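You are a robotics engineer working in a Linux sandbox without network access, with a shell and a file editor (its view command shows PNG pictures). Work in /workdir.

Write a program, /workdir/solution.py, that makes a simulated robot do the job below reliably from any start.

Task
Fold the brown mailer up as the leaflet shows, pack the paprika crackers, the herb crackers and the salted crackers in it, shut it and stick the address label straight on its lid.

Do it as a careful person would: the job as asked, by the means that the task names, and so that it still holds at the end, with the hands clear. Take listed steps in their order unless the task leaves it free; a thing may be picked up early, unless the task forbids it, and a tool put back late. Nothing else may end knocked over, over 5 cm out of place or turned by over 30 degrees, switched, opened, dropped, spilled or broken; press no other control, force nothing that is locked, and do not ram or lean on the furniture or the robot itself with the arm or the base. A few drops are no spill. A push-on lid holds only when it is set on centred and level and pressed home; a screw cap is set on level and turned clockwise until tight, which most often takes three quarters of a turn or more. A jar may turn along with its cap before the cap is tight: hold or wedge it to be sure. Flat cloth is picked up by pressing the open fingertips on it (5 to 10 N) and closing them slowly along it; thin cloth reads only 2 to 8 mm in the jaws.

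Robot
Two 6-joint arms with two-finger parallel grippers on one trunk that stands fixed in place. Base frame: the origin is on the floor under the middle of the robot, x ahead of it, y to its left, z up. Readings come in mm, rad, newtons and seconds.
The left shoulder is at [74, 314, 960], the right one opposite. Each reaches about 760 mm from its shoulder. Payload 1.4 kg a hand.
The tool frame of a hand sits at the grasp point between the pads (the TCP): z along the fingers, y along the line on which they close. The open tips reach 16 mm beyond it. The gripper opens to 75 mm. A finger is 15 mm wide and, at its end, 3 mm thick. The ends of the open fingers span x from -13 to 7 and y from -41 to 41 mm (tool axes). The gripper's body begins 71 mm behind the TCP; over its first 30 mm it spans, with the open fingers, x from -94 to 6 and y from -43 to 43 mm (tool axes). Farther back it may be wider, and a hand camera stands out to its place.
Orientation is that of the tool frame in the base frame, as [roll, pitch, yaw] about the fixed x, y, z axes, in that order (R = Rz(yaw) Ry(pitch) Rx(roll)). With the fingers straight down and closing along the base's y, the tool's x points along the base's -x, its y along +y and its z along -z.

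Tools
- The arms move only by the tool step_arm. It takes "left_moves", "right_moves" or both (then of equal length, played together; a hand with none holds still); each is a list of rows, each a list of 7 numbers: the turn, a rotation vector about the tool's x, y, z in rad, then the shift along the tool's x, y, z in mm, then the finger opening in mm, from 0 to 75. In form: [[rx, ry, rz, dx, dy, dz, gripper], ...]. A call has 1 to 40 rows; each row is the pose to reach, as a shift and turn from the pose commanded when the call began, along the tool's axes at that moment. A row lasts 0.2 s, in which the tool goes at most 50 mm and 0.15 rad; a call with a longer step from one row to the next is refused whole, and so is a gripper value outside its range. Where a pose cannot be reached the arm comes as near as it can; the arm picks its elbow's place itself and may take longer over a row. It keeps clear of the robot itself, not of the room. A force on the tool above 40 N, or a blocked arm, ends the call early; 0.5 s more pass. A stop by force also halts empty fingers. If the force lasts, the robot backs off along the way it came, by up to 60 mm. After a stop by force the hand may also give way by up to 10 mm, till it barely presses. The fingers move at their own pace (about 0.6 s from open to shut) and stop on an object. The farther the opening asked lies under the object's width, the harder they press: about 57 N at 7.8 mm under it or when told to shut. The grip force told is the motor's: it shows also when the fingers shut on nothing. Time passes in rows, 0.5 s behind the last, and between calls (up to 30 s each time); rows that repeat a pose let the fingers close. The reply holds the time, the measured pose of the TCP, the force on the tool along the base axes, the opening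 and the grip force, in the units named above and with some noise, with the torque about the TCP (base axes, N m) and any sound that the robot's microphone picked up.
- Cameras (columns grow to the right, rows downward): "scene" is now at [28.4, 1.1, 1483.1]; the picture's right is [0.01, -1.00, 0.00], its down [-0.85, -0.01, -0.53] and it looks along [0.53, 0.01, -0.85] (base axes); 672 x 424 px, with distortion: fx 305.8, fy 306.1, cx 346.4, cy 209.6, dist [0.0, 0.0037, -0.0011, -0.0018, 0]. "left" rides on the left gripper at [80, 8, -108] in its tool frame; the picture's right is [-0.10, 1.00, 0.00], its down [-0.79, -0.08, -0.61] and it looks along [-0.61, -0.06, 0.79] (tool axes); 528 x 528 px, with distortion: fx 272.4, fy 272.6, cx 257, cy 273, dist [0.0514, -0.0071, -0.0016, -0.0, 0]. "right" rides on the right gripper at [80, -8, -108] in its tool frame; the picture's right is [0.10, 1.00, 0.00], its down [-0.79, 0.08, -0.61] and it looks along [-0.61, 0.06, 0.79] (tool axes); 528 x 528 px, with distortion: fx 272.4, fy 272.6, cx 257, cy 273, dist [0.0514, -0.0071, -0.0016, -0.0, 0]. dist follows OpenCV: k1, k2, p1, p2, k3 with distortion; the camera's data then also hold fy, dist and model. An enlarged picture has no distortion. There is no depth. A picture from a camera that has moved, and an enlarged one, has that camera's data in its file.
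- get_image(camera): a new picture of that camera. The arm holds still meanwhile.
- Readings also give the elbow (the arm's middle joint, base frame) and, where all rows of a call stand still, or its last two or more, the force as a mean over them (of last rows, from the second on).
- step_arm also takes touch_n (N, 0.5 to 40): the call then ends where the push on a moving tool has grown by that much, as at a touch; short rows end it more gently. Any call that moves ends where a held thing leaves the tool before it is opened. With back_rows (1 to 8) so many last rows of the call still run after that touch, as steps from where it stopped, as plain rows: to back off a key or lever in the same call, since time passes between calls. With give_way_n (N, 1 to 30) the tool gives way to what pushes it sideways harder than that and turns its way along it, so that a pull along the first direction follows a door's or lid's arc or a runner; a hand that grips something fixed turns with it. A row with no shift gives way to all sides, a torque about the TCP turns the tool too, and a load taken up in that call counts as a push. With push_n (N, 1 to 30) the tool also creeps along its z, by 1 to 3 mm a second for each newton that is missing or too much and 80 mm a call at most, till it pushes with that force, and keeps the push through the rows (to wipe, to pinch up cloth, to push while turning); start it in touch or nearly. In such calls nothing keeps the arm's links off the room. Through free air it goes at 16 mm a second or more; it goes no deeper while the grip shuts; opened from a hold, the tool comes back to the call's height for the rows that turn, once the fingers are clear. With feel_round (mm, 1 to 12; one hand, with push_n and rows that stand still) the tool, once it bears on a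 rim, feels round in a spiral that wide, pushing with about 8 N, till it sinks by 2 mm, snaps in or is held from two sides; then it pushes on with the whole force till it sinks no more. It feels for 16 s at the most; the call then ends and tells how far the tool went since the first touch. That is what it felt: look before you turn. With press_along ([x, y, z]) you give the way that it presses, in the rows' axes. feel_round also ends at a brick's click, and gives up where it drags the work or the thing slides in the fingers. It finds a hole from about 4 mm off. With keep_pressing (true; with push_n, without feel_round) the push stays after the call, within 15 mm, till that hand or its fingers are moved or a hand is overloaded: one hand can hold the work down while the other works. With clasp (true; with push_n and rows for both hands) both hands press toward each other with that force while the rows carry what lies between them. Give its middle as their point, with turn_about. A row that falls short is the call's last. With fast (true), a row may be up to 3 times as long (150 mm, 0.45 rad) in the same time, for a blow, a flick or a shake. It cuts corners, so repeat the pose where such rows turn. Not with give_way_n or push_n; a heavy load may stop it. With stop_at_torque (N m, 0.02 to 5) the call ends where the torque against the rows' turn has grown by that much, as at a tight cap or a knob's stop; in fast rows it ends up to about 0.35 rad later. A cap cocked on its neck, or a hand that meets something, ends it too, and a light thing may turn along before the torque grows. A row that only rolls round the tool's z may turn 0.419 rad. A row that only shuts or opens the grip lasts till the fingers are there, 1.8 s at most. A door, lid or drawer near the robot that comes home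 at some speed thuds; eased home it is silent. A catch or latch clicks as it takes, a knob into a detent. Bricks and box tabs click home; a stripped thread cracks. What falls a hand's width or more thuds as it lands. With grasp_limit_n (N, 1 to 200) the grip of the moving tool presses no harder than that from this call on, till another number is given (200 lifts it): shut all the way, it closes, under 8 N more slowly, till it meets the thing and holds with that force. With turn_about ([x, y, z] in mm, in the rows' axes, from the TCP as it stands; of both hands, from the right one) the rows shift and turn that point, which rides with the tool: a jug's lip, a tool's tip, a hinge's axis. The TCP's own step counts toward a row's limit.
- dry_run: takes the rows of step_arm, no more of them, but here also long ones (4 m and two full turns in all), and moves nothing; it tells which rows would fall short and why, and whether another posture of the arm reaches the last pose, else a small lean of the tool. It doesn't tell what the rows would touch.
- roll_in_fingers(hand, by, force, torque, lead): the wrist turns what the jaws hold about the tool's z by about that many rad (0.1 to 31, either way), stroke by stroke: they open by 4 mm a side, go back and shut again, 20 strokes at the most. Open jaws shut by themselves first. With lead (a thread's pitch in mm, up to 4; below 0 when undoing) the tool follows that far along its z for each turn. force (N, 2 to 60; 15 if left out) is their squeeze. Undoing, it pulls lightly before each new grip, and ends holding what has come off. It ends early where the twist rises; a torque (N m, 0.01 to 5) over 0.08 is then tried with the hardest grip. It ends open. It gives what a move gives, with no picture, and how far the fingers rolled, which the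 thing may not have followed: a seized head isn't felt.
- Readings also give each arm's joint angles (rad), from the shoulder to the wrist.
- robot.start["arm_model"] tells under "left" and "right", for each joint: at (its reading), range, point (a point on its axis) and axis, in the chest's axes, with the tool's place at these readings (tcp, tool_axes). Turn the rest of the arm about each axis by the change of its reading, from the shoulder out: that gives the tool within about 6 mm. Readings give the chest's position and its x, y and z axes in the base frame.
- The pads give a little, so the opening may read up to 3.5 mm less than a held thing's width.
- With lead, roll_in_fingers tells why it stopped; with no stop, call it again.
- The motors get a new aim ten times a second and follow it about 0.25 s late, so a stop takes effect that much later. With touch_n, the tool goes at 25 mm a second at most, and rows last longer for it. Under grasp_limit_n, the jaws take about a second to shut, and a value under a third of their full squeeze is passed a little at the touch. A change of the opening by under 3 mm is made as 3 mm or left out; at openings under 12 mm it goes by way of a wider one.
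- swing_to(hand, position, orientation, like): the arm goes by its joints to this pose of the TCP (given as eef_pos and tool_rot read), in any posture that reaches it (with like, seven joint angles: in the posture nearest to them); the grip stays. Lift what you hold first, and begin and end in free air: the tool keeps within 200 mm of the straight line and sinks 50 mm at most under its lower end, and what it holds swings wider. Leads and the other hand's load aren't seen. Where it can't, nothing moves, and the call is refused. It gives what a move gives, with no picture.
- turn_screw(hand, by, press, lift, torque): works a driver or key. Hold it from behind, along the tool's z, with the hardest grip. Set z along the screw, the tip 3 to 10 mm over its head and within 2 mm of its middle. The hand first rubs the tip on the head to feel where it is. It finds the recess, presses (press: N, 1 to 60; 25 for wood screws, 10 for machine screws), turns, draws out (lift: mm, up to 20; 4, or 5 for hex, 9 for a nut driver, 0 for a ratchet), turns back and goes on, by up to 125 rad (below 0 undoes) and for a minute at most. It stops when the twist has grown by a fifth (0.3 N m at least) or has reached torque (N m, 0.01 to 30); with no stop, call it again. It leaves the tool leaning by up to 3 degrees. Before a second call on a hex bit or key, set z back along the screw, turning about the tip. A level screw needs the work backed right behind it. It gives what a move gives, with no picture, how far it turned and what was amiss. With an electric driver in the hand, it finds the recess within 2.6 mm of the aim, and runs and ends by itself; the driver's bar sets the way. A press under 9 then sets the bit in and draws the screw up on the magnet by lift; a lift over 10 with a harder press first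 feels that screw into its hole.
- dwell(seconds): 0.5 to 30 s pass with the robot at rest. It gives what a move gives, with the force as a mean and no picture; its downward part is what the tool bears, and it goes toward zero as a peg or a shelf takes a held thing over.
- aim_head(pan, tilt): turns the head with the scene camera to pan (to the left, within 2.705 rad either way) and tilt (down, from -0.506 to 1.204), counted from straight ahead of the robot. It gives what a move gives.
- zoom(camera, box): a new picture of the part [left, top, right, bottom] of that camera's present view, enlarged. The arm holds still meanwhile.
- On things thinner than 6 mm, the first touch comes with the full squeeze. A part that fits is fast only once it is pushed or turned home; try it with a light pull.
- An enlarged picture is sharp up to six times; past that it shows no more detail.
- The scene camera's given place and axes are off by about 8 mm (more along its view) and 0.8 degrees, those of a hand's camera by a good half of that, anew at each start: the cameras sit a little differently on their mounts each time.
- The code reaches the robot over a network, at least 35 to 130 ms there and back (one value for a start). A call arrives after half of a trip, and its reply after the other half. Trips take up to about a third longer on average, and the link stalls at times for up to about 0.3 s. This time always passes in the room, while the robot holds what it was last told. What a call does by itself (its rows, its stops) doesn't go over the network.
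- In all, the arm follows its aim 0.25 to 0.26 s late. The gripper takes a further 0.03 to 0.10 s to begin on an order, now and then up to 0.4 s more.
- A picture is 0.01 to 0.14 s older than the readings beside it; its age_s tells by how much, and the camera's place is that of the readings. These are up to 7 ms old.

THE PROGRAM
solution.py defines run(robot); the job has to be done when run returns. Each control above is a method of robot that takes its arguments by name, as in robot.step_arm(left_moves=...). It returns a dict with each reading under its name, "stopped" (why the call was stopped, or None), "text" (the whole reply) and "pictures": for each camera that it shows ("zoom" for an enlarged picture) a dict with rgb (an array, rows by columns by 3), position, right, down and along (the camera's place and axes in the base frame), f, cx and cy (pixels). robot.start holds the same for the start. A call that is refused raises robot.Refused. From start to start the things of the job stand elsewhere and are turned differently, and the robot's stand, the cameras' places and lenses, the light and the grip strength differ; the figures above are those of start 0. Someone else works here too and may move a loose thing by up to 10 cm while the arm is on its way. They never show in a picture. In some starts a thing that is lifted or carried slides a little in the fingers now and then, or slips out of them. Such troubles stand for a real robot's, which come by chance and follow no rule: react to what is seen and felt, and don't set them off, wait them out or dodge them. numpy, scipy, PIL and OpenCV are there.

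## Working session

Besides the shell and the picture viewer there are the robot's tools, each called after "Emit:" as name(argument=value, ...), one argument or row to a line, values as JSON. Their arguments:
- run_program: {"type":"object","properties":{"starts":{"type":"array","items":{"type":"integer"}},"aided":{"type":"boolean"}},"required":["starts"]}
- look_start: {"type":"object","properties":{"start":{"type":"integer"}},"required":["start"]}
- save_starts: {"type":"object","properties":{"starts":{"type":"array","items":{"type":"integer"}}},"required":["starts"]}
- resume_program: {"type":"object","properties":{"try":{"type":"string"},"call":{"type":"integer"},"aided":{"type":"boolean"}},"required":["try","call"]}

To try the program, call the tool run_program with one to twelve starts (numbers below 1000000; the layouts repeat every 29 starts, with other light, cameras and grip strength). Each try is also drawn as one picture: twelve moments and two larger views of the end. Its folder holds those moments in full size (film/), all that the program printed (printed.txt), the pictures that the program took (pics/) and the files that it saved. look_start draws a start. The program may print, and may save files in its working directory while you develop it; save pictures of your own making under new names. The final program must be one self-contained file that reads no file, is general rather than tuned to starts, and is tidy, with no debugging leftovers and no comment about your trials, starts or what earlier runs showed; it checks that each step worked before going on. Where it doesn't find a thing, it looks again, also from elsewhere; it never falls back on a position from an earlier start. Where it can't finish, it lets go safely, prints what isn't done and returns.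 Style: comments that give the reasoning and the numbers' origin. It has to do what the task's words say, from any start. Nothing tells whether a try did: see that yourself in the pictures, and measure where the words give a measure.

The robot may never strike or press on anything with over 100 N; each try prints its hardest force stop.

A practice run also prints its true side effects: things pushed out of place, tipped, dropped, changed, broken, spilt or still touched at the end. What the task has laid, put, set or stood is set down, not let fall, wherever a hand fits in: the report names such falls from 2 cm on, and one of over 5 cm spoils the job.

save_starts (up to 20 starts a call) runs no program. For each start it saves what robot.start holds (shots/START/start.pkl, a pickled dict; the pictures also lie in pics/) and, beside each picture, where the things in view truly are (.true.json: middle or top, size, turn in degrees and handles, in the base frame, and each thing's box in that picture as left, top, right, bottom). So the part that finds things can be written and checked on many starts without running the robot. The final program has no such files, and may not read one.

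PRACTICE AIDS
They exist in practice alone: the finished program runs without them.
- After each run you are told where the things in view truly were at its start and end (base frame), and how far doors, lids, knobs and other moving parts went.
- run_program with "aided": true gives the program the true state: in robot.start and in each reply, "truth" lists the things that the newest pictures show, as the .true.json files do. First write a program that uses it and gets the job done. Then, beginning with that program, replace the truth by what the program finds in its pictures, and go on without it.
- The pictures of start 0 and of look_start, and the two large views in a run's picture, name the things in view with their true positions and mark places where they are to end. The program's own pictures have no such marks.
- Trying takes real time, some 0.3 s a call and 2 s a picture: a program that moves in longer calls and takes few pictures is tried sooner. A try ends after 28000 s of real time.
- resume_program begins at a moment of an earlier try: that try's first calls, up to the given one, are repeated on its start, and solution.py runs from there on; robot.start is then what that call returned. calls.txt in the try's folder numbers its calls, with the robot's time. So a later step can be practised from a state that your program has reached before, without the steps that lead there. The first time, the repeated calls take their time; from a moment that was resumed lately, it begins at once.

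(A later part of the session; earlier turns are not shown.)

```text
fold the right ears in: the arm was stopped: stopped in row 7 (right hand): the force on the tool passed its limit at 40 N (the readings are from after the stop); the commanded pose is now the measured one
pack cracker box 3: the remaining crackers are not to be seen
pack cracker box 3: the remaining crackers are not to be seen
pack cracker box 3: the remaining crackers are not to be seen
pack cracker box 3: the remaining crackers are not to be seen
Not done: pack cracker box 3, fold the lid's flaps, shut the lid, stick the label on

start 126: the program ran to its end; ended at 816 s after 371 calls; force stops 0; side effects: none; picture: runs/097_start126/film.png
truly, at the start (base frame, mm): brown mailer middle [350.0, -6.0, 741.0], turned -86.0 degrees; paprika crackers middle [340.0, 320.0, 753.0], turned -87.0 degrees; brown mailer inside top [354.0, -6.0, 743.0], turned -86.0 degrees; herb crackers middle [415.0, 320.0, 753.0], turned -94.0 degrees; salted crackers middle [490.0, 320.0, 753.0], turned -88.0 degrees; address label middle [378.0, -371.0, 815.0], turned -82.0 degrees; brown mailer right outer wall middle [360.0, -133.0, 741.0], turned to -0.0 degrees (shut 90.0, open 0.0); brown mailer right front ear middle [275.0, -132.0, 741.0], turned to -0.0 degrees (shut 90.0, open 0.0); brown mailer right wall top middle [362.0, -166.0, 741.0], turned to 0.0 degrees (shut 90.0, open 0.0); brown mailer front wall middle [265.0, -13.0, 741.0], turned to 0.0 degrees (shut 90.0, open 0.0); brown mailer right inner wall middle [365.0, -197.0, 741.0], turned to 0.0 degrees (shut 90.0, open 0.0); brown mailer right back ear middle [443.0, -119.0, 741.0], turned to 0.0 degrees (shut 90.0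, open 0.0); brown mailer left inner wall middle [335.0, 185.0, 741.0], turned to 0.0 degrees (shut 90.0, open 0.0); brown mailer back wall middle [436.0, 0.0, 741.0], turned to -0.0 degrees (shut 90.0, open 0.0); order tray middle [415.0, 320.0, 746.0], turned -90.0 degrees; brown mailer left wall top middle [338.0, 153.0, 741.0], turned to 0.0 degrees (shut 90.0, open 0.0)
truly, at the end (base frame, mm): brown mailer middle [435.0, -2.0, 741.0], turned -85.0 degrees; salted crackers middle [434.0, 46.0, 752.0], turned 6.0 degrees; address label middle [437.0, -22.0, 799.0], turned -85.0 degrees; label feeder middle [421.0, -365.0, 777.0], turned -82.0 degrees; order tray middle [415.0, 320.0, 746.0], turned -90.0 degrees; brown mailer left wall top middle [426.0, 93.0, 799.0], turned to 91.7 degrees (shut 90.0, open 0.0); brown mailer right wall top middle [444.0, -97.0, 799.0], turned to 92.4 degrees (shut 90.0, open 0.0); brown mailer left outer wall middle [426.0, 96.0, 771.0], turned to 89.5 degrees (shut 90.0, open 0.0); brown mailer left front ear middle [395.0, 90.0, 769.0], turned to 89.5 degrees (shut 90.0, open 0.0); brown mailer left inner wall middle [427.0, 89.0, 771.0], turned to 87.6 degrees (shut 90.0, open 0.0); brown mailer right front ear middle [412.0, -99.0, 769.0], turned to 89.5 degrees (shut 90.0, open 0.0); brown mailer left lid wing middle [428.0, 80.0, 776.0], turned to 103.1 degrees (shut 90.0, open 0.0); brown mailer right outer wall middle [444.0, -100.0, 771.0], turned to 89.5 degrees (shut 90.0, open 0.0); brown mailer right lid wing middle [444.0, -88.0, 776.0], turned to 91.5 degrees (shut 90.0, open 0.0); brown mailer right inner wall middle [444.0, -93.0, 771.0], turned to 86.9 degrees (shut 90.0, open 0.0)
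truly, parts that move: brown mailer right outer wall turns from 90 (shut) to 0 (open) degrees: -0 at the start, -0.4 to 90.3 on the way, 89.5 at the end; brown mailer right front ear turns from 90 (shut) to 0 (open) degrees: -0 at the start, -0 to 145.2 on the way, 89.5 at the end; brown mailer right wall top turns from 90 (shut) to 0 (open) degrees: 0 at the start, -0.3 to 98.2 on the way, 92.4 at the end; brown mailer front wall turns from 90 (shut) to 0 (open) degrees: 0 at the start, -4.1 to 129.2 on the way, 89.3 at the end; brown mailer right inner wall turns from 90 (shut) to 0 (open) degrees: 0 at the start, 0 to 110.5 on the way, 86.9 at the end; brown mailer right back ear turns from 90 (shut) to 0 (open) degrees: 0 at the start, -0.6 to 149.2 on the way, 89.5 at the end; brown mailer left inner wall turns from 90 (shut) to 0 (open) degrees: 0 at the start, 0 to 109.9 on the way, 87.6 at the end; brown mailer back wall turns from 90 (shut) to 0 (open) degrees: -0 at the start, -1.1 to 91.3 on the way, 91.1 at the end
The label lies 0.4 degrees from straight.
The mailer is packed, shut and labelled.

start 127: the program ran to its end; ended at 738 s after 369 calls; force stops 0; side effects: none; picture: runs/097_start127/film.png
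truly, at the start (base frame, mm): brown mailer middle [387.0, -7.0, 741.0], turned -77.0 degrees; paprika crackers middle [462.0, 305.0, 753.0], turned -102.0 degrees; brown mailer inside top [391.0, -6.0, 743.0], turned -77.0 degrees; herb crackers middle [535.0, 285.0, 753.0], turned -109.0 degrees; salted crackers middle [607.0, 266.0, 753.0], turned -103.0 degrees; address label middle [411.0, -412.0, 815.0], turned -89.0 degrees; brown mailer right front ear middle [332.0, -143.0, 741.0], turned to -0.0 degrees (shut 90.0, open 0.0); brown mailer front wall middle [304.0, -27.0, 741.0], turned to -0.0 degrees (shut 90.0, open 0.0); brown mailer right outer wall middle [416.0, -131.0, 741.0], turned to -0.0 degrees (shut 90.0, open 0.0); brown mailer right wall top middle [423.0, -163.0, 741.0], turned to 0.0 degrees (shut 90.0, open 0.0); brown mailer right inner wall middle [430.0, -194.0, 741.0], turned to 0.0 degrees (shut 90.0, open 0.0); brown mailer right back ear middle [496.0, -105.0, 741.0], turned to 0.0 degrees (shut 90.0, open 0.0); brown mailer back wall middle [470.0, 12.0, 741.0], turned to -0.0 degrees (shut 90.0, open 0.0); brown mailer left front ear middle [278.0, 90.0, 741.0], turned to -0.0 degrees (shut 90.0, open 0.0); brown mailer left outer wall middle [358.0, 117.0, 741.0], turned to -0.0 degrees (shut 90.0, open 0.0); brown mailer left wall top middle [351.0, 148.0, 741.0], turned to 0.0 degrees (shut 90.0, open 0.0)
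truly, at the end (base frame, mm): brown mailer middle [419.0, -1.0, 741.0], turned -84.0 degrees; salted crackers middle [418.0, 50.0, 752.0], turned -178.0 degrees; address label middle [420.0, -23.0, 799.0], turned -84.0 degrees; label feeder middle [454.0, -411.0, 777.0], turned -90.0 degrees; order tray middle [535.0, 285.0, 746.0], turned -105.0 degrees; brown mailer right wall top middle [429.0, -96.0, 799.0], turned to 92.3 degrees (shut 90.0, open 0.0); brown mailer left wall top middle [410.0, 93.0, 799.0], turned to 92.6 degrees (shut 90.0, open 0.0); brown mailer right front ear middle [397.0, -99.0, 769.0], turned to 89.5 degrees (shut 90.0, open 0.0); brown mailer right outer wall middle [429.0, -99.0, 771.0], turned to 89.5 degrees (shut 90.0, open 0.0); brown mailer left outer wall middle [409.0, 97.0, 771.0], turned to 89.5 degrees (shut 90.0, open 0.0); brown mailer right lid wing middle [429.0, -88.0, 776.0], turned to 90.2 degrees (shut 90.0, open 0.0); brown mailer left front ear middle [378.0, 90.0, 769.0], turned to 89.5 degrees (shut 90.0, open 0.0); brown mailer right inner wall middle [429.0, -92.0, 771.0], turned to 87.0 degrees (shut 90.0, open 0.0); brown mailer left inner wall middle [410.0, 90.0, 771.0], turned to 86.7 degrees (shut 90.0, open 0.0); brown mailer left lid wing middle [411.0, 81.0, 776.0], turned to 102.0 degrees (shut 90.0, open 0.0)
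truly, parts that move: brown mailer right front ear turns from 90 (shut) to 0 (open) degrees: -0 at the start, -0 to 148 on the way, 89.5 at the end; brown mailer front wall turns from 90 (shut) to 0 (open) degrees: -0 at the start, -4.1 to 129 on the way, 89.3 at the end; brown mailer right outer wall turns from 90 (shut) to 0 (open) degrees: -0 at the start, -0.6 to 90.5 on the way, 89.5 at the end; brown mailer right wall top turns from 90 (shut) to 0 (open) degrees: 0 at the start, -0.2 to 97.7 on the way, 92.3 at the end; brown mailer right inner wall turns from 90 (shut) to 0 (open) degrees: 0 at the start, 0 to 110.4 on the way, 87 at the end; brown mailer right back ear turns from 90 (shut) to 0 (open) degrees: 0 at the start, -0.7 to 155.7 on the way, 89.5 at the end; brown mailer back wall turns from 90 (shut) to 0 (open) degrees: -0 at the start, -1.5 to 91.3 on the way, 91.1 at the end; brown mailer left front ear turns from 90 (shut) to 0 (open) degrees: -0 at the start, -0 to 145.2 on the way, 89.5 at the end
The label lies 0.2 degrees from straight.
The mailer is packed, shut and labelled.

start 128: the program ran to its end; ended at 910 s after 397 calls; force stops 0; side effects: none; picture: runs/097_start128/film.png
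truly, at the start (base frame, mm): brown mailer middle [426.0, 37.0, 741.0], turned -83.0 degrees; paprika crackers middle [512.0, 366.0, 753.0], turned -86.0 degrees; brown mailer inside top [430.0, 37.0, 743.0], turned -83.0 degrees; herb crackers middle [587.0, 367.0, 753.0], turned -93.0 degrees; salted crackers middle [662.0, 368.0, 753.0], turned -87.0 degrees; address label middle [386.0, -326.0, 815.0], turned -77.0 degrees; label feeder middle [428.0, -317.0, 777.0], turned -77.0 degrees; brown mailer right inner wall middle [449.0, -153.0, 741.0], turned to 0.0 degrees (shut 90.0, open 0.0); brown mailer right front ear middle [357.0, -92.0, 741.0], turned to -0.0 degrees (shut 90.0, open 0.0); brown mailer right wall top middle [445.0, -122.0, 741.0], turned to 0.0 degrees (shut 90.0, open 0.0); spice jar middle [276.0, -519.0, 1340.0], turned -167.0 degrees; brown mailer right outer wall middle [441.0, -90.0, 741.0], turned to -0.0 degrees (shut 90.0, open 0.0); brown mailer left inner wall middle [403.0, 227.0, 741.0], turned to 0.0 degrees (shut 90.0, open 0.0)
truly, at the end (base frame, mm): salted crackers middle [260.0, -104.0, 48.0], turned 25.0 degrees; address label middle [386.0, -326.0, 815.0], turned -77.0 degrees; label feeder middle [428.0, -317.0, 777.0], turned -77.0 degrees; order tray middle [587.0, 367.0, 746.0], turned -89.0 degrees
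truly, parts that move: brown mailer right inner wall turns from 90 (shut) to 0 (open) degrees: 0 at the start, 0 to 111.8 on the way, 87 at the end; brown mailer right front ear turns from 90 (shut) to 0 (open) degrees: -0 at the start, -0 to 147.5 on the way, 89.5 at the end; brown mailer right wall top turns from 90 (shut) to 0 (open) degrees: 0 at the start, 0 to 98.5 on the way, 92.3 at the end; brown mailer right outer wall turns from 90 (shut) to 0 (open) degrees: -0 at the start, -0 to 90.4 on the way, 89.5 at the end; brown mailer left inner wall turns from 90 (shut) to 0 (open) degrees: 0 at the start, 0 to 111.6 on the way, 87.5 at the end; brown mailer left wall top turns from 90 (shut) to 0 (open) degrees: 0 at the start, -0.3 to 98.5 on the way, 91.8 at the end; brown mailer left outer wall turns from 90 (shut) to 0 (open) degrees: -0 at the start, -1.5 to 90.5 on the way, 89.5 at the end; brown mailer left back ear turns from 90 (shut) to 0 (open) degrees: 0 at the start, -0.1 to 153.6 on the way, 89.5 at the end
shut the lid: the mailer is not to be made out
back off: the mailer is not to be made out
shut the lid: the mailer is not to be made out
back off: the mailer is not to be made out
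Not done: shut the lid, stick the label on

start 129: the program ran to its end; ended at 758 s after 374 calls; force stops 0; side effects: none; picture: runs/097_start129/film.png
truly, at the start (base frame, mm): brown mailer middle [455.0, -81.0, 741.0], turned -96.0 degrees; paprika crackers middle [448.0, 245.0, 753.0], turned -90.0 degrees; brown mailer inside top [459.0, -82.0, 743.0], turned -96.0 degrees; herb crackers middle [523.0, 241.0, 753.0], turned -97.0 degrees; salted crackers middle [598.0, 237.0, 753.0], turned -91.0 degrees; address label middle [481.0, -458.0, 815.0], turned -88.0 degrees; label feeder middle [524.0, -457.0, 777.0], turned -88.0 degrees; brown mailer right inner wall middle [437.0, -272.0, 741.0], turned to 0.0 degrees (shut 90.0, open 0.0); brown mailer right wall top middle [440.0, -240.0, 741.0], turned to 0.0 degrees (shut 90.0, open 0.0); brown mailer right front ear middle [360.0, -192.0, 741.0], turned to -0.0 degrees (shut 90.0, open 0.0); brown mailer right outer wall middle [443.0, -208.0, 741.0], turned to -0.0 degrees (shut 90.0, open 0.0); order tray middle [523.0, 241.0, 746.0], turned -93.0 degrees; brown mailer right back ear middle [527.0, -209.0, 741.0], turned to 0.0 degrees (shut 90.0, open 0.0)
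truly, at the end (base frame, mm): brown mailer middle [423.0, -9.0, 741.0], turned -86.0 degrees; salted crackers middle [425.0, 39.0, 752.0], turned 3.0 degrees; address label middle [426.0, -29.0, 799.0], turned -85.0 degrees; label feeder middle [524.0, -457.0, 777.0], turned -88.0 degrees; order tray middle [523.0, 241.0, 746.0], turned -93.0 degrees; brown mailer right wall top middle [431.0, -104.0, 799.0], turned to 91.4 degrees (shut 90.0, open 0.0); brown mailer right front ear middle [399.0, -106.0, 770.0], turned to 89.5 degrees (shut 90.0, open 0.0); brown mailer right outer wall middle [431.0, -107.0, 771.0], turned to 89.5 degrees (shut 90.0, open 0.0); brown mailer left wall top middle [416.0, 86.0, 799.0], turned to 92.6 degrees (shut 90.0, open 0.0); brown mailer right lid wing middle [430.0, -96.0, 776.0], turned to 90.1 degrees (shut 90.0, open 0.0); brown mailer right inner wall middle [430.0, -100.0, 771.0], turned to 87.9 degrees (shut 90.0, open 0.0); brown mailer left outer wall middle [416.0, 89.0, 771.0], turned to 89.5 degrees (shut 90.0, open 0.0); brown mailer left front ear middle [384.0, 83.0, 770.0], turned to 89.5 degrees (shut 90.0, open 0.0); brown mailer left inner wall middle [416.0, 82.0, 771.0], turned to 86.7 degrees (shut 90.0, open 0.0); brown mailer left lid wing middle [417.0, 73.0, 776.0], turned to 103.2 degrees (shut 90.0, open 0.0)
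truly, parts that move: brown mailer right inner wall turns from 90 (shut) to 0 (open) degrees: 0 at the start, 0 to 110.4 on the way, 87.9 at the end; brown mailer right wall top turns from 90 (shut) to 0 (open) degrees: 0 at the start, -0.2 to 98.2 on the way, 91.4 at the end; brown mailer right front ear turns from 90 (shut) to 0 (open) degrees: -0 at the start, -0 to 146.9 on the way, 89.5 at the end; brown mailer right outer wall turns from 90 (shut) to 0 (open) degrees: -0 at the start, -1.2 to 90.5 on the way, 89.5 at the end; brown mailer right back ear turns from 90 (shut) to 0 (open) degrees: 0 at the start, -0.3 to 154.7 on the way, 89.5 at the end; brown mailer left inner wall turns from 90 (shut) to 0 (open) degrees: 0 at the start, 0 to 107.2 on the way, 86.7 at the end; brown mailer left front ear turns from 90 (shut) to 0 (open) degrees: -0 at the start, -0 to 146.8 on the way, 89.5 at the end; brown mailer left outer wall turns from 90 (shut) to 0 (open) degrees: -0 at the start, -0 to 90.4 on the way, 89.5 at the end
The label lies 0.2 degrees from straight.
The mailer is packed, shut and labelled.

start 130: the program ran to its end; ended at 767 s after 366 calls; force stops 0; side effects: none; picture: runs/097_start130/film.png
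truly, at the start (base frame, mm): brown mailer middle [468.0, 118.0, 741.0], turned -85.0 degrees; paprika crackers middle [636.0, 407.0, 753.0], turned 75.0 degrees; brown mailer inside top [472.0, 118.0, 743.0], turned -85.0 degrees; herb crackers middle [565.0, 431.0, 753.0], turned 68.0 degrees; salted crackers middle [494.0, 455.0, 753.0], turned 74.0 degrees; address label middle [422.0, -237.0, 815.0], turned -91.0 degrees; brown mailer right front ear middle [395.0, -9.0, 741.0], turned to -0.0 degrees (shut 90.0, open 0.0); brown mailer front wall middle [383.0, 110.0, 741.0], turned to 0.0 degrees (shut 90.0, open 0.0); brown mailer right outer wall middle [479.0, -9.0, 741.0], turned to -0.0 degrees (shut 90.0, open 0.0); brown mailer right wall top middle [482.0, -42.0, 741.0], turned to 0.0 degrees (shut 90.0, open 0.0); brown mailer right inner wall middle [485.0, -73.0, 741.0], turned to 0.0 degrees (shut 90.0, open 0.0); brown mailer left front ear middle [373.0, 229.0, 741.0], turned to -0.0 degrees (shut 90.0, open 0.0); label feeder middle [465.0, -238.0, 777.0], turned -91.0 degrees; brown mailer right back ear middle [562.0, 6.0, 741.0], turned to 0.0 degrees (shut 90.0, open 0.0); brown mailer left outer wall middle [456.0, 245.0, 741.0], turned to -0.0 degrees (shut 90.0, open 0.0); brown mailer back wall middle [553.0, 125.0, 741.0], turned to -0.0 degrees (shut 90.0, open 0.0)
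truly, at the end (base frame, mm): brown mailer middle [422.0, 4.0, 741.0], turned -85.0 degrees; paprika crackers middle [418.0, 53.0, 752.0], turned 5.0 degrees; address label middle [424.0, -21.0, 799.0], turned -85.0 degrees; label feeder middle [465.0, -238.0, 777.0], turned -91.0 degrees; order tray middle [565.0, 431.0, 746.0], turned 72.0 degrees; brown mailer left wall top middle [413.0, 99.0, 799.0], turned to 91.7 degrees (shut 90.0, open 0.0); brown mailer right wall top middle [430.0, -91.0, 799.0], turned to 92.6 degrees (shut 90.0, open 0.0); brown mailer left outer wall middle [413.0, 102.0, 771.0], turned to 89.5 degrees (shut 90.0, open 0.0); brown mailer left front ear middle [381.0, 96.0, 770.0], turned to 89.5 degrees (shut 90.0, open 0.0); brown mailer left inner wall middle [413.0, 95.0, 771.0], turned to 87.6 degrees (shut 90.0, open 0.0); brown mailer left lid wing middle [414.0, 86.0, 776.0], turned to 103.1 degrees (shut 90.0, open 0.0); brown mailer right front ear middle [398.0, -94.0, 770.0], turned to 89.5 degrees (shut 90.0, open 0.0); brown mailer right outer wall middle [431.0, -94.0, 771.0], turned to 89.5 degrees (shut 90.0, open 0.0); brown mailer right lid wing middle [430.0, -83.0, 776.0], turned to 90.6 degrees (shut 90.0, open 0.0); brown mailer right inner wall middle [430.0, -87.0, 771.0], turned to 86.7 degrees (shut 90.0, open 0.0)
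truly, parts that move: brown mailer right front ear turns from 90 (shut) to 0 (open) degrees: -0 at the start, -0 to 146.7 on the way, 89.5 at the end; brown mailer front wall turns from 90 (shut) to 0 (open) degrees: 0 at the start, -4.4 to 128.5 on the way, 89.2 at the end; brown mailer right outer wall turns from 90 (shut) to 0 (open) degrees: -0 at the start, -0 to 90.4 on the way, 89.5 at the end; brown mailer right wall top turns from 90 (shut) to 0 (open) degrees: 0 at the start, -0.1 to 98.6 on the way, 92.6 at the end; brown mailer right inner wall turns from 90 (shut) to 0 (open) degrees: 0 at the start, 0 to 109 on the way, 86.7 at the end; brown mailer left front ear turns from 90 (shut) to 0 (open) degrees: -0 at the start, -0 to 146 on the way, 89.5 at the end; brown mailer right back ear turns from 90 (shut) to 0 (open) degrees: 0 at the start, -0.9 to 149.5 on the way, 89.5 at the end; brown mailer left outer wall turns from 90 (shut) to 0 (open) degrees: -0 at the start, -2.5 to 90.5 on the way, 89.5 at the end
The label lies 0.6 degrees from straight.
The mailer is packed, shut and labelled.

start 131: the program ran to its end; ended at 812 s after 380 calls; force stops 0; side effects: none; picture: runs/097_start131/film.png
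truly, at the start (base frame, mm): brown mailer middle [400.0, -20.0, 741.0], turned -90.0 degrees; paprika crackers middle [327.0, 419.0, 753.0], turned -178.0 degrees; brown mailer inside top [404.0, -20.0, 743.0], turned -90.0 degrees; herb crackers middle [326.0, 344.0, 753.0], turned 175.0 degrees; salted crackers middle [325.0, 269.0, 753.0], turned -179.0 degrees; address label middle [392.0, -350.0, 815.0], turned -90.0 degrees; order tray middle [326.0, 344.0, 746.0], turned 179.0 degrees; brown mailer left inner wall middle [400.0, 172.0, 741.0], turned to 0.0 degrees (shut 90.0, open 0.0); brown mailer front wall middle [315.0, -20.0, 741.0], turned to 0.0 degrees (shut 90.0, open 0.0); brown mailer left wall top middle [400.0, 140.0, 741.0], turned to 0.0 degrees (shut 90.0, open 0.0); brown mailer left front ear middle [316.0, 100.0, 741.0], turned to -0.0 degrees (shut 90.0, open 0.0); brown mailer right front ear middle [316.0, -140.0, 741.0], turned to -0.0 degrees (shut 90.0, open 0.0); brown mailer left outer wall middle [400.0, 108.0, 741.0], turned to -0.0 degrees (shut 90.0, open 0.0); brown mailer right outer wall middle [400.0, -148.0, 741.0], turned to -0.0 degrees (shut 90.0, open 0.0); brown mailer right wall top middle [400.0, -180.0, 741.0], turned to 0.0 degrees (shut 90.0, open 0.0); brown mailer right inner wall middle [400.0, -212.0, 741.0], turned to 0.0 degrees (shut 90.0, open 0.0)
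truly, at the end (base frame, mm): brown mailer middle [426.0, -9.0, 741.0], turned -86.0 degrees; salted crackers middle [427.0, 42.0, 752.0], turned -176.0 degrees; address label middle [426.0, -32.0, 799.0], turned -86.0 degrees; label feeder middle [435.0, -350.0, 777.0], turned -90.0 degrees; order tray middle [326.0, 344.0, 746.0], turned 179.0 degrees; brown mailer right wall top middle [433.0, -103.0, 799.0], turned to 92.5 degrees (shut 90.0, open 0.0); brown mailer left wall top middle [418.0, 86.0, 799.0], turned to 91.7 degrees (shut 90.0, open 0.0); brown mailer right front ear middle [401.0, -106.0, 770.0], turned to 89.5 degrees (shut 90.0, open 0.0); brown mailer right outer wall middle [433.0, -107.0, 771.0], turned to 89.5 degrees (shut 90.0, open 0.0); brown mailer right lid wing middle [433.0, -95.0, 776.0], turned to 89.6 degrees (shut 90.0, open 0.0); brown mailer right inner wall middle [433.0, -100.0, 771.0], turned to 86.8 degrees (shut 90.0, open 0.0); brown mailer left outer wall middle [418.0, 90.0, 771.0], turned to 89.5 degrees (shut 90.0, open 0.0); brown mailer left front ear middle [386.0, 84.0, 770.0], turned to 89.5 degrees (shut 90.0, open 0.0); brown mailer left inner wall middle [419.0, 83.0, 771.0], turned to 87.6 degrees (shut 90.0, open 0.0); brown mailer left lid wing middle [420.0, 73.0, 776.0], turned to 103.2 degrees (shut 90.0, open 0.0)
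truly, parts that move: brown mailer left inner wall turns from 90 (shut) to 0 (open) degrees: 0 at the start, 0 to 111.2 on the way, 87.6 at the end; brown mailer front wall turns from 90 (shut) to 0 (open) degrees: 0 at the start, -4.1 to 128.8 on the way, 89.2 at the end; brown mailer left wall top turns from 90 (shut) to 0 (open) degrees: 0 at the start, -0.1 to 98.1 on the way, 91.7 at the end; brown mailer left front ear turns from 90 (shut) to 0 (open) degrees: -0 at the start, -0 to 144.9 on the way, 89.5 at the end; brown mailer right front ear turns from 90 (shut) to 0 (open) degrees: -0 at the start, -0 to 144.6 on the way, 89.5 at the end; brown mailer left outer wall turns from 90 (shut) to 0 (open) degrees: -0 at the start, -0 to 90.5 on the way, 89.5 at the end; brown mailer right outer wall turns from 90 (shut) to 0 (open) degrees: -0 at the start, -1.9 to 90.3 on the way, 89.5 at the end; brown mailer right wall top turns from 90 (shut) to 0 (open) degrees: 0 at the start, -0.3 to 98.5 on the way, 92.5 at the end
pack cracker box 1: a pose is out of reach
The label lies 0.2 degrees from straight.
The mailer is packed, shut and labelled.

start 132: the program ran to its end; ended at 784 s after 390 calls; force stops 0; side effects: none; picture: runs/097_start132/film.png
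truly, at the start (base frame, mm): brown mailer middle [349.0, -9.0, 741.0], turned -84.0 degrees; paprika crackers middle [500.0, 306.0, 753.0], turned 77.0 degrees; brown mailer inside top [353.0, -9.0, 743.0], turned -84.0 degrees; herb crackers middle [428.0, 326.0, 753.0], turned 70.0 degrees; salted crackers middle [356.0, 347.0, 753.0], turned 76.0 degrees; address label middle [380.0, -355.0, 815.0], turned -87.0 degrees; brown mailer front wall middle [265.0, -18.0, 741.0], turned to 0.0 degrees (shut 90.0, open 0.0); brown mailer right front ear middle [278.0, -137.0, 741.0], turned to -0.0 degrees (shut 90.0, open 0.0); brown mailer right outer wall middle [362.0, -136.0, 741.0], turned to -0.0 degrees (shut 90.0, open 0.0); brown mailer right wall top middle [366.0, -168.0, 741.0], turned to 0.0 degrees (shut 90.0, open 0.0); brown mailer left front ear middle [253.0, 101.0, 741.0], turned to -0.0 degrees (shut 90.0, open 0.0); brown mailer back wall middle [435.0, -1.0, 741.0], turned to -0.0 degrees (shut 90.0, open 0.0); brown mailer right inner wall middle [369.0, -200.0, 741.0], turned to 0.0 degrees (shut 90.0, open 0.0); brown mailer left outer wall middle [336.0, 117.0, 741.0], turned to -0.0 degrees (shut 90.0, open 0.0); brown mailer right back ear middle [445.0, -120.0, 741.0], turned to 0.0 degrees (shut 90.0, open 0.0); brown mailer left wall top middle [333.0, 150.0, 741.0], turned to 0.0 degrees (shut 90.0, open 0.0)
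truly, at the end (base frame, mm): brown mailer middle [449.0, -20.0, 741.0], turned -84.0 degrees; salted crackers middle [452.0, 31.0, 752.0], turned 6.0 degrees; address label middle [450.0, -43.0, 799.0], turned -85.0 degrees; label feeder middle [423.0, -353.0, 777.0], turned -88.0 degrees; order tray middle [428.0, 326.0, 746.0], turned 74.0 degrees; brown mailer right wall top middle [458.0, -115.0, 799.0], turned to 92.6 degrees (shut 90.0, open 0.0); brown mailer right front ear middle [426.0, -118.0, 770.0], turned to 89.5 degrees (shut 90.0, open 0.0); brown mailer right outer wall middle [458.0, -118.0, 771.0], turned to 89.5 degrees (shut 90.0, open 0.0); brown mailer right lid wing middle [458.0, -107.0, 776.0], turned to 89.7 degrees (shut 90.0, open 0.0); brown mailer right inner wall middle [458.0, -111.0, 771.0], turned to 86.7 degrees (shut 90.0, open 0.0); brown mailer left wall top middle [439.0, 75.0, 799.0], turned to 91.4 degrees (shut 90.0, open 0.0); brown mailer left outer wall middle [439.0, 78.0, 771.0], turned to 89.5 degrees (shut 90.0, open 0.0); brown mailer left front ear middle [407.0, 72.0, 770.0], turned to 89.5 degrees (shut 90.0, open 0.0); brown mailer left inner wall middle [440.0, 71.0, 771.0], turned to 87.9 degrees (shut 90.0, open 0.0); brown mailer left lid wing middle [441.0, 62.0, 776.0], turned to 103.2 degrees (shut 90.0, open 0.0)
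truly, parts that move: brown mailer front wall turns from 90 (shut) to 0 (open) degrees: 0 at the start, -3.8 to 128.2 on the way, 89.2 at the end; brown mailer right front ear turns from 90 (shut) to 0 (open) degrees: -0 at the start, -0 to 140.4 on the way, 89.5 at the end; brown mailer right outer wall turns from 90 (shut) to 0 (open) degrees: -0 at the start, -1.3 to 90.3 on the way, 89.5 at the end; brown mailer right wall top turns from 90 (shut) to 0 (open) degrees: 0 at the start, -0.2 to 98.6 on the way, 92.6 at the end; brown mailer left front ear turns from 90 (shut) to 0 (open) degrees: -0 at the start, -0 to 148.8 on the way, 89.5 at the end; brown mailer back wall turns from 90 (shut) to 0 (open) degrees: -0 at the start, -1.1 to 91.3 on the way, 91.1 at the end; brown mailer right inner wall turns from 90 (shut) to 0 (open) degrees: 0 at the start, 0 to 109.8 on the way, 86.7 at the end; brown mailer left outer wall turns from 90 (shut) to 0 (open) degrees: -0 at the start, -0 to 90.5 on the way, 89.5 at the end
pack cracker box 2: the arm was stopped: stopped in row 1 (left hand): the held thing left the tool; the commanded pose is now the measured one
The label lies 0.7 degrees from straight.
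The mailer is packed, shut and labelled.

start 133: the program ran to its end; ended at 794 s after 377 calls; force stops 0; side effects: none; picture: runs/097_start133/film.png
truly, at the start (base frame, mm): brown mailer middle [400.0, 44.0, 741.0], turned -77.0 degrees; paprika crackers middle [390.0, 370.0, 753.0], turned -87.0 degrees; brown mailer inside top [404.0, 45.0, 743.0], turned -77.0 degrees; herb crackers middle [465.0, 370.0, 753.0], turned -94.0 degrees; salted crackers middle [540.0, 370.0, 753.0], turned -88.0 degrees; address label middle [408.0, -315.0, 815.0], turned -92.0 degrees; brown mailer front wall middle [317.0, 25.0, 741.0], turned to 0.0 degrees (shut 90.0, open 0.0); brown mailer right front ear middle [344.0, -91.0, 741.0], turned to -0.0 degrees (shut 90.0, open 0.0); brown mailer right outer wall middle [428.0, -80.0, 741.0], turned to -0.0 degrees (shut 90.0, open 0.0); brown mailer right wall top middle [435.0, -112.0, 741.0], turned to 0.0 degrees (shut 90.0, open 0.0); brown mailer left front ear middle [291.0, 142.0, 741.0], turned to -0.0 degrees (shut 90.0, open 0.0); brown mailer right inner wall middle [442.0, -143.0, 741.0], turned to 0.0 degrees (shut 90.0, open 0.0); brown mailer left outer wall middle [371.0, 168.0, 741.0], turned to -0.0 degrees (shut 90.0, open 0.0); brown mailer back wall middle [483.0, 63.0, 741.0], turned to -0.0 degrees (shut 90.0, open 0.0); brown mailer right back ear middle [508.0, -54.0, 741.0], turned to 0.0 degrees (shut 90.0, open 0.0); brown mailer left wall top middle [364.0, 200.0, 741.0], turned to 0.0 degrees (shut 90.0, open 0.0)
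truly, at the end (base frame, mm): brown mailer middle [422.0, -14.0, 741.0], turned -83.0 degrees; salted crackers middle [417.0, 35.0, 752.0], turned -174.0 degrees; address label middle [425.0, -37.0, 799.0], turned -84.0 degrees; label feeder middle [451.0, -317.0, 777.0], turned -91.0 degrees; order tray middle [465.0, 370.0, 746.0], turned -90.0 degrees; brown mailer right wall top middle [433.0, -108.0, 799.0], turned to 92.5 degrees (shut 90.0, open 0.0); brown mailer left wall top middle [410.0, 81.0, 799.0], turned to 92.2 degrees (shut 90.0, open 0.0); brown mailer right front ear middle [401.0, -112.0, 770.0], turned to 89.5 degrees (shut 90.0, open 0.0); brown mailer right outer wall middle [433.0, -111.0, 771.0], turned to 89.5 degrees (shut 90.0, open 0.0); brown mailer right lid wing middle [432.0, -100.0, 776.0], turned to 90.4 degrees (shut 90.0, open 0.0); brown mailer right inner wall middle [432.0, -104.0, 771.0], turned to 86.8 degrees (shut 90.0, open 0.0); brown mailer left outer wall middle [410.0, 84.0, 771.0], turned to 89.5 degrees (shut 90.0, open 0.0); brown mailer left inner wall middle [411.0, 77.0, 771.0], turned to 87.1 degrees (shut 90.0, open 0.0); brown mailer left front ear middle [379.0, 77.0, 770.0], turned to 89.5 degrees (shut 90.0, open 0.0); brown mailer left lid wing middle [412.0, 68.0, 776.0], turned to 103.2 degrees (shut 90.0, open 0.0)
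truly, parts that move: brown mailer front wall turns from 90 (shut) to 0 (open) degrees: 0 at the start, -4.1 to 129 on the way, 89.2 at the end; brown mailer right front ear turns from 90 (shut) to 0 (open) degrees: -0 at the start, -0 to 145.4 on the way, 89.5 at the end; brown mailer right outer wall turns from 90 (shut) to 0 (open) degrees: -0 at the start, -0 to 90.4 on the way, 89.5 at the end; brown mailer right wall top turns from 90 (shut) to 0 (open) degrees: 0 at the start, -0.1 to 98.6 on the way, 92.5 at the end; brown mailer left front ear turns from 90 (shut) to 0 (open) degrees: -0 at the start, -0 to 144.9 on the way, 89.5 at the end; brown mailer right inner wall turns from 90 (shut) to 0 (open) degrees: 0 at the start, 0 to 110.6 on the way, 86.8 at the end; brown mailer left outer wall turns from 90 (shut) to 0 (open) degrees: -0 at the start, -1.9 to 90.5 on the way, 89.5 at the end; brown mailer back wall turns from 90 (shut) to 0 (open) degrees: -0 at the start, -1.6 to 91.3 on the way, 91.2 at the end
The label lies 1.3 degrees from straight.
The mailer is packed, shut and labelled.

start 134: the program ran to its end; ended at 772 s after 366 calls; force stops 0; side effects: none; picture: runs/097_start134/film.png
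truly, at the start (base frame, mm): brown mailer middle [408.0, 41.0, 741.0], turned -87.0 degrees; paprika crackers middle [580.0, 267.0, 753.0], turned 7.0 degrees; brown mailer inside top [412.0, 41.0, 743.0], turned -87.0 degrees; herb crackers middle [575.0, 342.0, 753.0], turned 0.0 degrees; salted crackers middle [570.0, 417.0, 753.0], turned 6.0 degrees; address label middle [426.0, -366.0, 815.0], turned -86.0 degrees; brown mailer right front ear middle [332.0, -84.0, 741.0], turned to -0.0 degrees (shut 90.0, open 0.0); brown mailer front wall middle [323.0, 36.0, 741.0], turned to 0.0 degrees (shut 90.0, open 0.0); brown mailer right outer wall middle [416.0, -86.0, 741.0], turned to -0.0 degrees (shut 90.0, open 0.0); brown mailer right wall top middle [418.0, -119.0, 741.0], turned to 0.0 degrees (shut 90.0, open 0.0); brown mailer right inner wall middle [420.0, -151.0, 741.0], turned to 0.0 degrees (shut 90.0, open 0.0); brown mailer left front ear middle [317.0, 155.0, 741.0], turned to -0.0 degrees (shut 90.0, open 0.0); brown mailer right back ear middle [500.0, -74.0, 741.0], turned to 0.0 degrees (shut 90.0, open 0.0); brown mailer back wall middle [494.0, 46.0, 741.0], turned to -0.0 degrees (shut 90.0, open 0.0); brown mailer left outer wall middle [401.0, 168.0, 741.0], turned to -0.0 degrees (shut 90.0, open 0.0); brown mailer left wall top middle [399.0, 200.0, 741.0], turned to 0.0 degrees (shut 90.0, open 0.0)
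truly, at the end (base frame, mm): brown mailer middle [424.0, 25.0, 741.0], turned -80.0 degrees; salted crackers middle [422.0, 74.0, 752.0], turned 9.0 degrees; address label middle [426.0, 4.0, 799.0], turned -80.0 degrees; label feeder middle [468.0, -362.0, 777.0], turned -86.0 degrees; brown mailer left wall top middle [407.0, 119.0, 799.0], turned to 92.4 degrees (shut 90.0, open 0.0); order tray middle [575.0, 342.0, 746.0], turned 4.0 degrees; brown mailer left outer wall middle [407.0, 122.0, 771.0], turned to 89.5 degrees (shut 90.0, open 0.0); brown mailer left inner wall middle [408.0, 115.0, 771.0], turned to 86.9 degrees (shut 90.0, open 0.0); brown mailer left front ear middle [376.0, 113.0, 769.0], turned to 89.5 degrees (shut 90.0, open 0.0); brown mailer left lid wing middle [410.0, 106.0, 776.0], turned to 103.1 degrees (shut 90.0, open 0.0); brown mailer right wall top middle [440.0, -69.0, 799.0], turned to 92.9 degrees (shut 90.0, open 0.0); brown mailer right front ear middle [409.0, -74.0, 769.0], turned to 89.5 degrees (shut 90.0, open 0.0); brown mailer right outer wall middle [441.0, -72.0, 771.0], turned to 89.5 degrees (shut 90.0, open 0.0); brown mailer right lid wing middle [439.0, -60.0, 776.0], turned to 90.2 degrees (shut 90.0, open 0.0)
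truly, parts that move: brown mailer right front ear turns from 90 (shut) to 0 (open) degrees: -0 at the start, -0 to 143.8 on the way, 89.5 at the end; brown mailer front wall turns from 90 (shut) to 0 (open) degrees: 0 at the start, -3.6 to 129.1 on the way, 89.3 at the end; brown mailer right outer wall turns from 90 (shut) to 0 (open) degrees: -0 at the start, -0 to 90.4 on the way, 89.5 at the end; brown mailer right wall top turns from 90 (shut) to 0 (open) degrees: 0 at the start, 0 to 98.5 on the way, 92.9 at the end; brown mailer right inner wall turns from 90 (shut) to 0 (open) degrees: 0 at the start, 0 to 109.8 on the way, 86.4 at the end; brown mailer left front ear turns from 90 (shut) to 0 (open) degrees: -0 at the start, -0 to 146.7 on the way, 89.5 at the end; brown mailer right back ear turns from 90 (shut) to 0 (open) degrees: 0 at the start, -1.1 to 152.5 on the way, 89.5 at the end; brown mailer back wall turns from 90 (shut) to 0 (open) degrees: -0 at the start, -1.9 to 91.3 on the way, 91 at the end
The label lies 0.1 degrees from straight.
The mailer is packed, shut and labelled.
```

```bash
cd /workdir; ls runs/097_start128 runs/097_start128/film; ls runs/097_start128/pics | grep png | tail -40 | tr '\n' ' '; tail -60 runs/097_start128/calls.txt | cut -c1-150; cat zm.py
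```

```text
runs/097_start128:
calls.txt
film
film.png
pics
printed.txt
solution.py

runs/097_start128/film:
00_0s.png
01_33s.png
02_73s.png
03_100s.png
04_140s.png
05_209s.png
06_335s.png
07_469s.png
08_569s.png
09_665s.png
10_783s.png
11_910s.png
332_zoom.png 345_zoom.png 350_zoom.png 358_zoom.png 363_zoom.png 364_zoom.png 365_zoom.png 366_zoom.png 367_zoom.png 377_zoom.png 379_zoom.png 390_zoom.png 391_zoom.png 393_zoom.png 403_zoom.png 404_zoom.png 406_zoom.png 407_zoom.png 409_zoom.png 419_zoom.png 420_zoom.png 421_zoom.png 423_zoom.png 424_zoom.png 427_zoom.png 428_zoom.png 429_zoom.png 430_zoom.png 431_zoom.png 433_zoom.png 435_zoom.png 436_zoom.png 437_zoom.png 439_zoom.png 440_zoom.png 443_zoom.png 444_zoom.png 445_zoom.png 446_zoom.png 447_zoom.png 338 733.7 s step_arm
339 736.7 s step_arm
340 739.0 s step_arm
341 742.2 s step_arm
342 745.7 s step_arm
343 745.8 s zoom
344 749.0 s zoom
345 755.6 s step_arm
346 755.7 s zoom
347 757.0 s step_arm
348 758.2 s step_arm
349 761.5 s step_arm
350 762.7 s step_arm
351 766.8 s step_arm
352 770.0 s step_arm
353 772.3 s step_arm
354 775.5 s step_arm
355 779.1 s step_arm
356 779.2 s zoom
357 782.8 s zoom
358 789.5 s zoom
359 790.4 s zoom
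360 797.6 s step_arm
361 797.8 s zoom
362 799.1 s step_arm
363 800.7 s step_arm
364 804.0 s step_arm
365 805.2 s step_arm
366 808.5 s step_arm
367 811.5 s step_arm
368 813.7 s step_arm
369 816.9 s step_arm
370 820.4 s step_arm
371 820.5 s zoom
372 823.0 s zoom
373 828.9 s zoom
374 832.1 s zoom
375 838.5 s zoom
376 842.8 s step_arm
377 843.6 s step_arm
378 843.8 s zoom
379 847.7 s zoom
380 853.9 s zoom
381 857.5 s zoom
382 864.5 s zoom
383 868.2 s step_arm
384 868.3 s zoom
385 871.2 s step_arm
386 871.4 s zoom
387 872.4 s zoom
388 878.9 s zoom
389 880.0 s zoom
390 885.8 s zoom
391 888.1 s step_arm
392 889.1 s step_arm
393 889.2 s zoom
394 890.9 s zoom
395 896.7 s zoom
396 900.8 s zoom
397 910.3 s zoom
import sys,cv2,numpy as np
d=sys.argv[1]; ims=[]
for n in sys.argv[2:]:
    i=cv2.resize(cv2.imread(f'/workdir/runs/{d}/pics/{int(n):03d}_zoom.png'),None,fx=.6,fy=.6,interpolation=cv2.INTER_AREA); cv2.putText(i,n,(4,18),0,.6,(0,0,255),2); ims.append(i)
ims+=[0*ims[0]]*(-len(ims)%4); cv2.imwrite('/workdir/pics/a.png',np.vstack([np.hstack(ims[i:i+4]) for i in range(0,len(ims),4)]))
```

View /workdir/runs/097_start128/film.png

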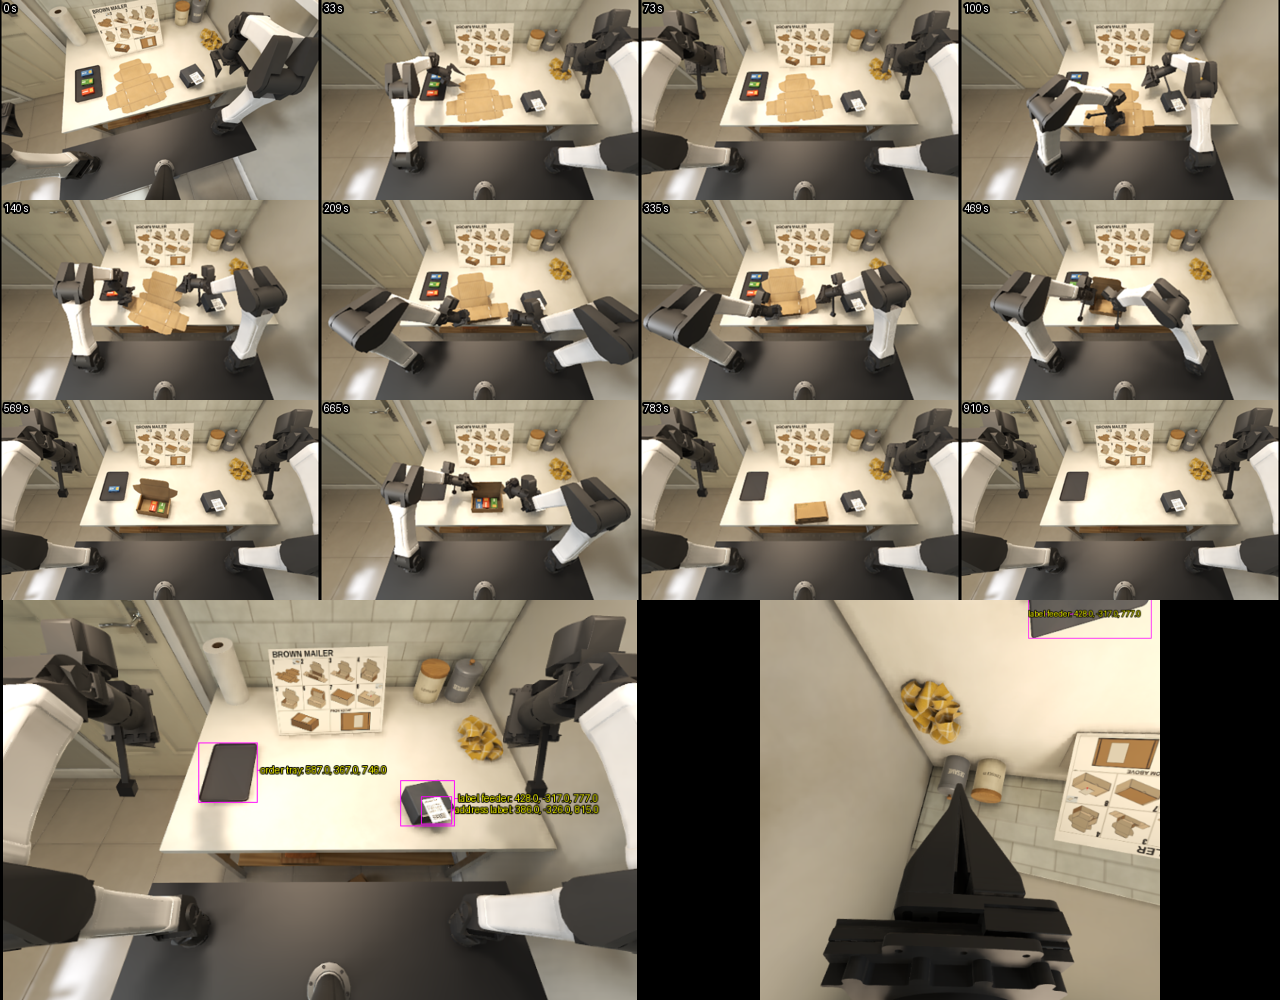

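```bash
cd /workdir; python3 zm.py 097_start128 345 350 358 363 364 365 366 367 377 379 390 391 393 403 404 406 407 409 419 420; grep -n zoom runs/097_start128/calls.txt | tail -42 | head -28 | tr '\n' ';'
```

```text
282:282 600.1 s zoom;284:284 603.9 s zoom;289:289 614.0 s zoom;301:301 645.5 s zoom;306:306 654.2 s zoom;313:313 669.9 s zoom;318:318 679.7 s zoom;319:319 680.9 s zoom;320:320 688.6 s zoom;321:321 689.6 s zoom;322:322 694.4 s zoom;331:331 716.1 s zoom;333:333 721.6 s zoom;343:343 745.8 s zoom;344:344 749.0 s zoom;346:346 755.7 s zoom;356:356 779.2 s zoom;357:357 782.8 s zoom;358:358 789.5 s zoom;359:359 790.4 s zoom;361:361 797.8 s zoom;371:371 820.5 s zoom;372:372 823.0 s zoom;373:373 828.9 s zoom;374:374 832.1 s zoom;375:375 838.5 s zoom;378:378 843.8 s zoom;379:379 847.7 s zoom;
```

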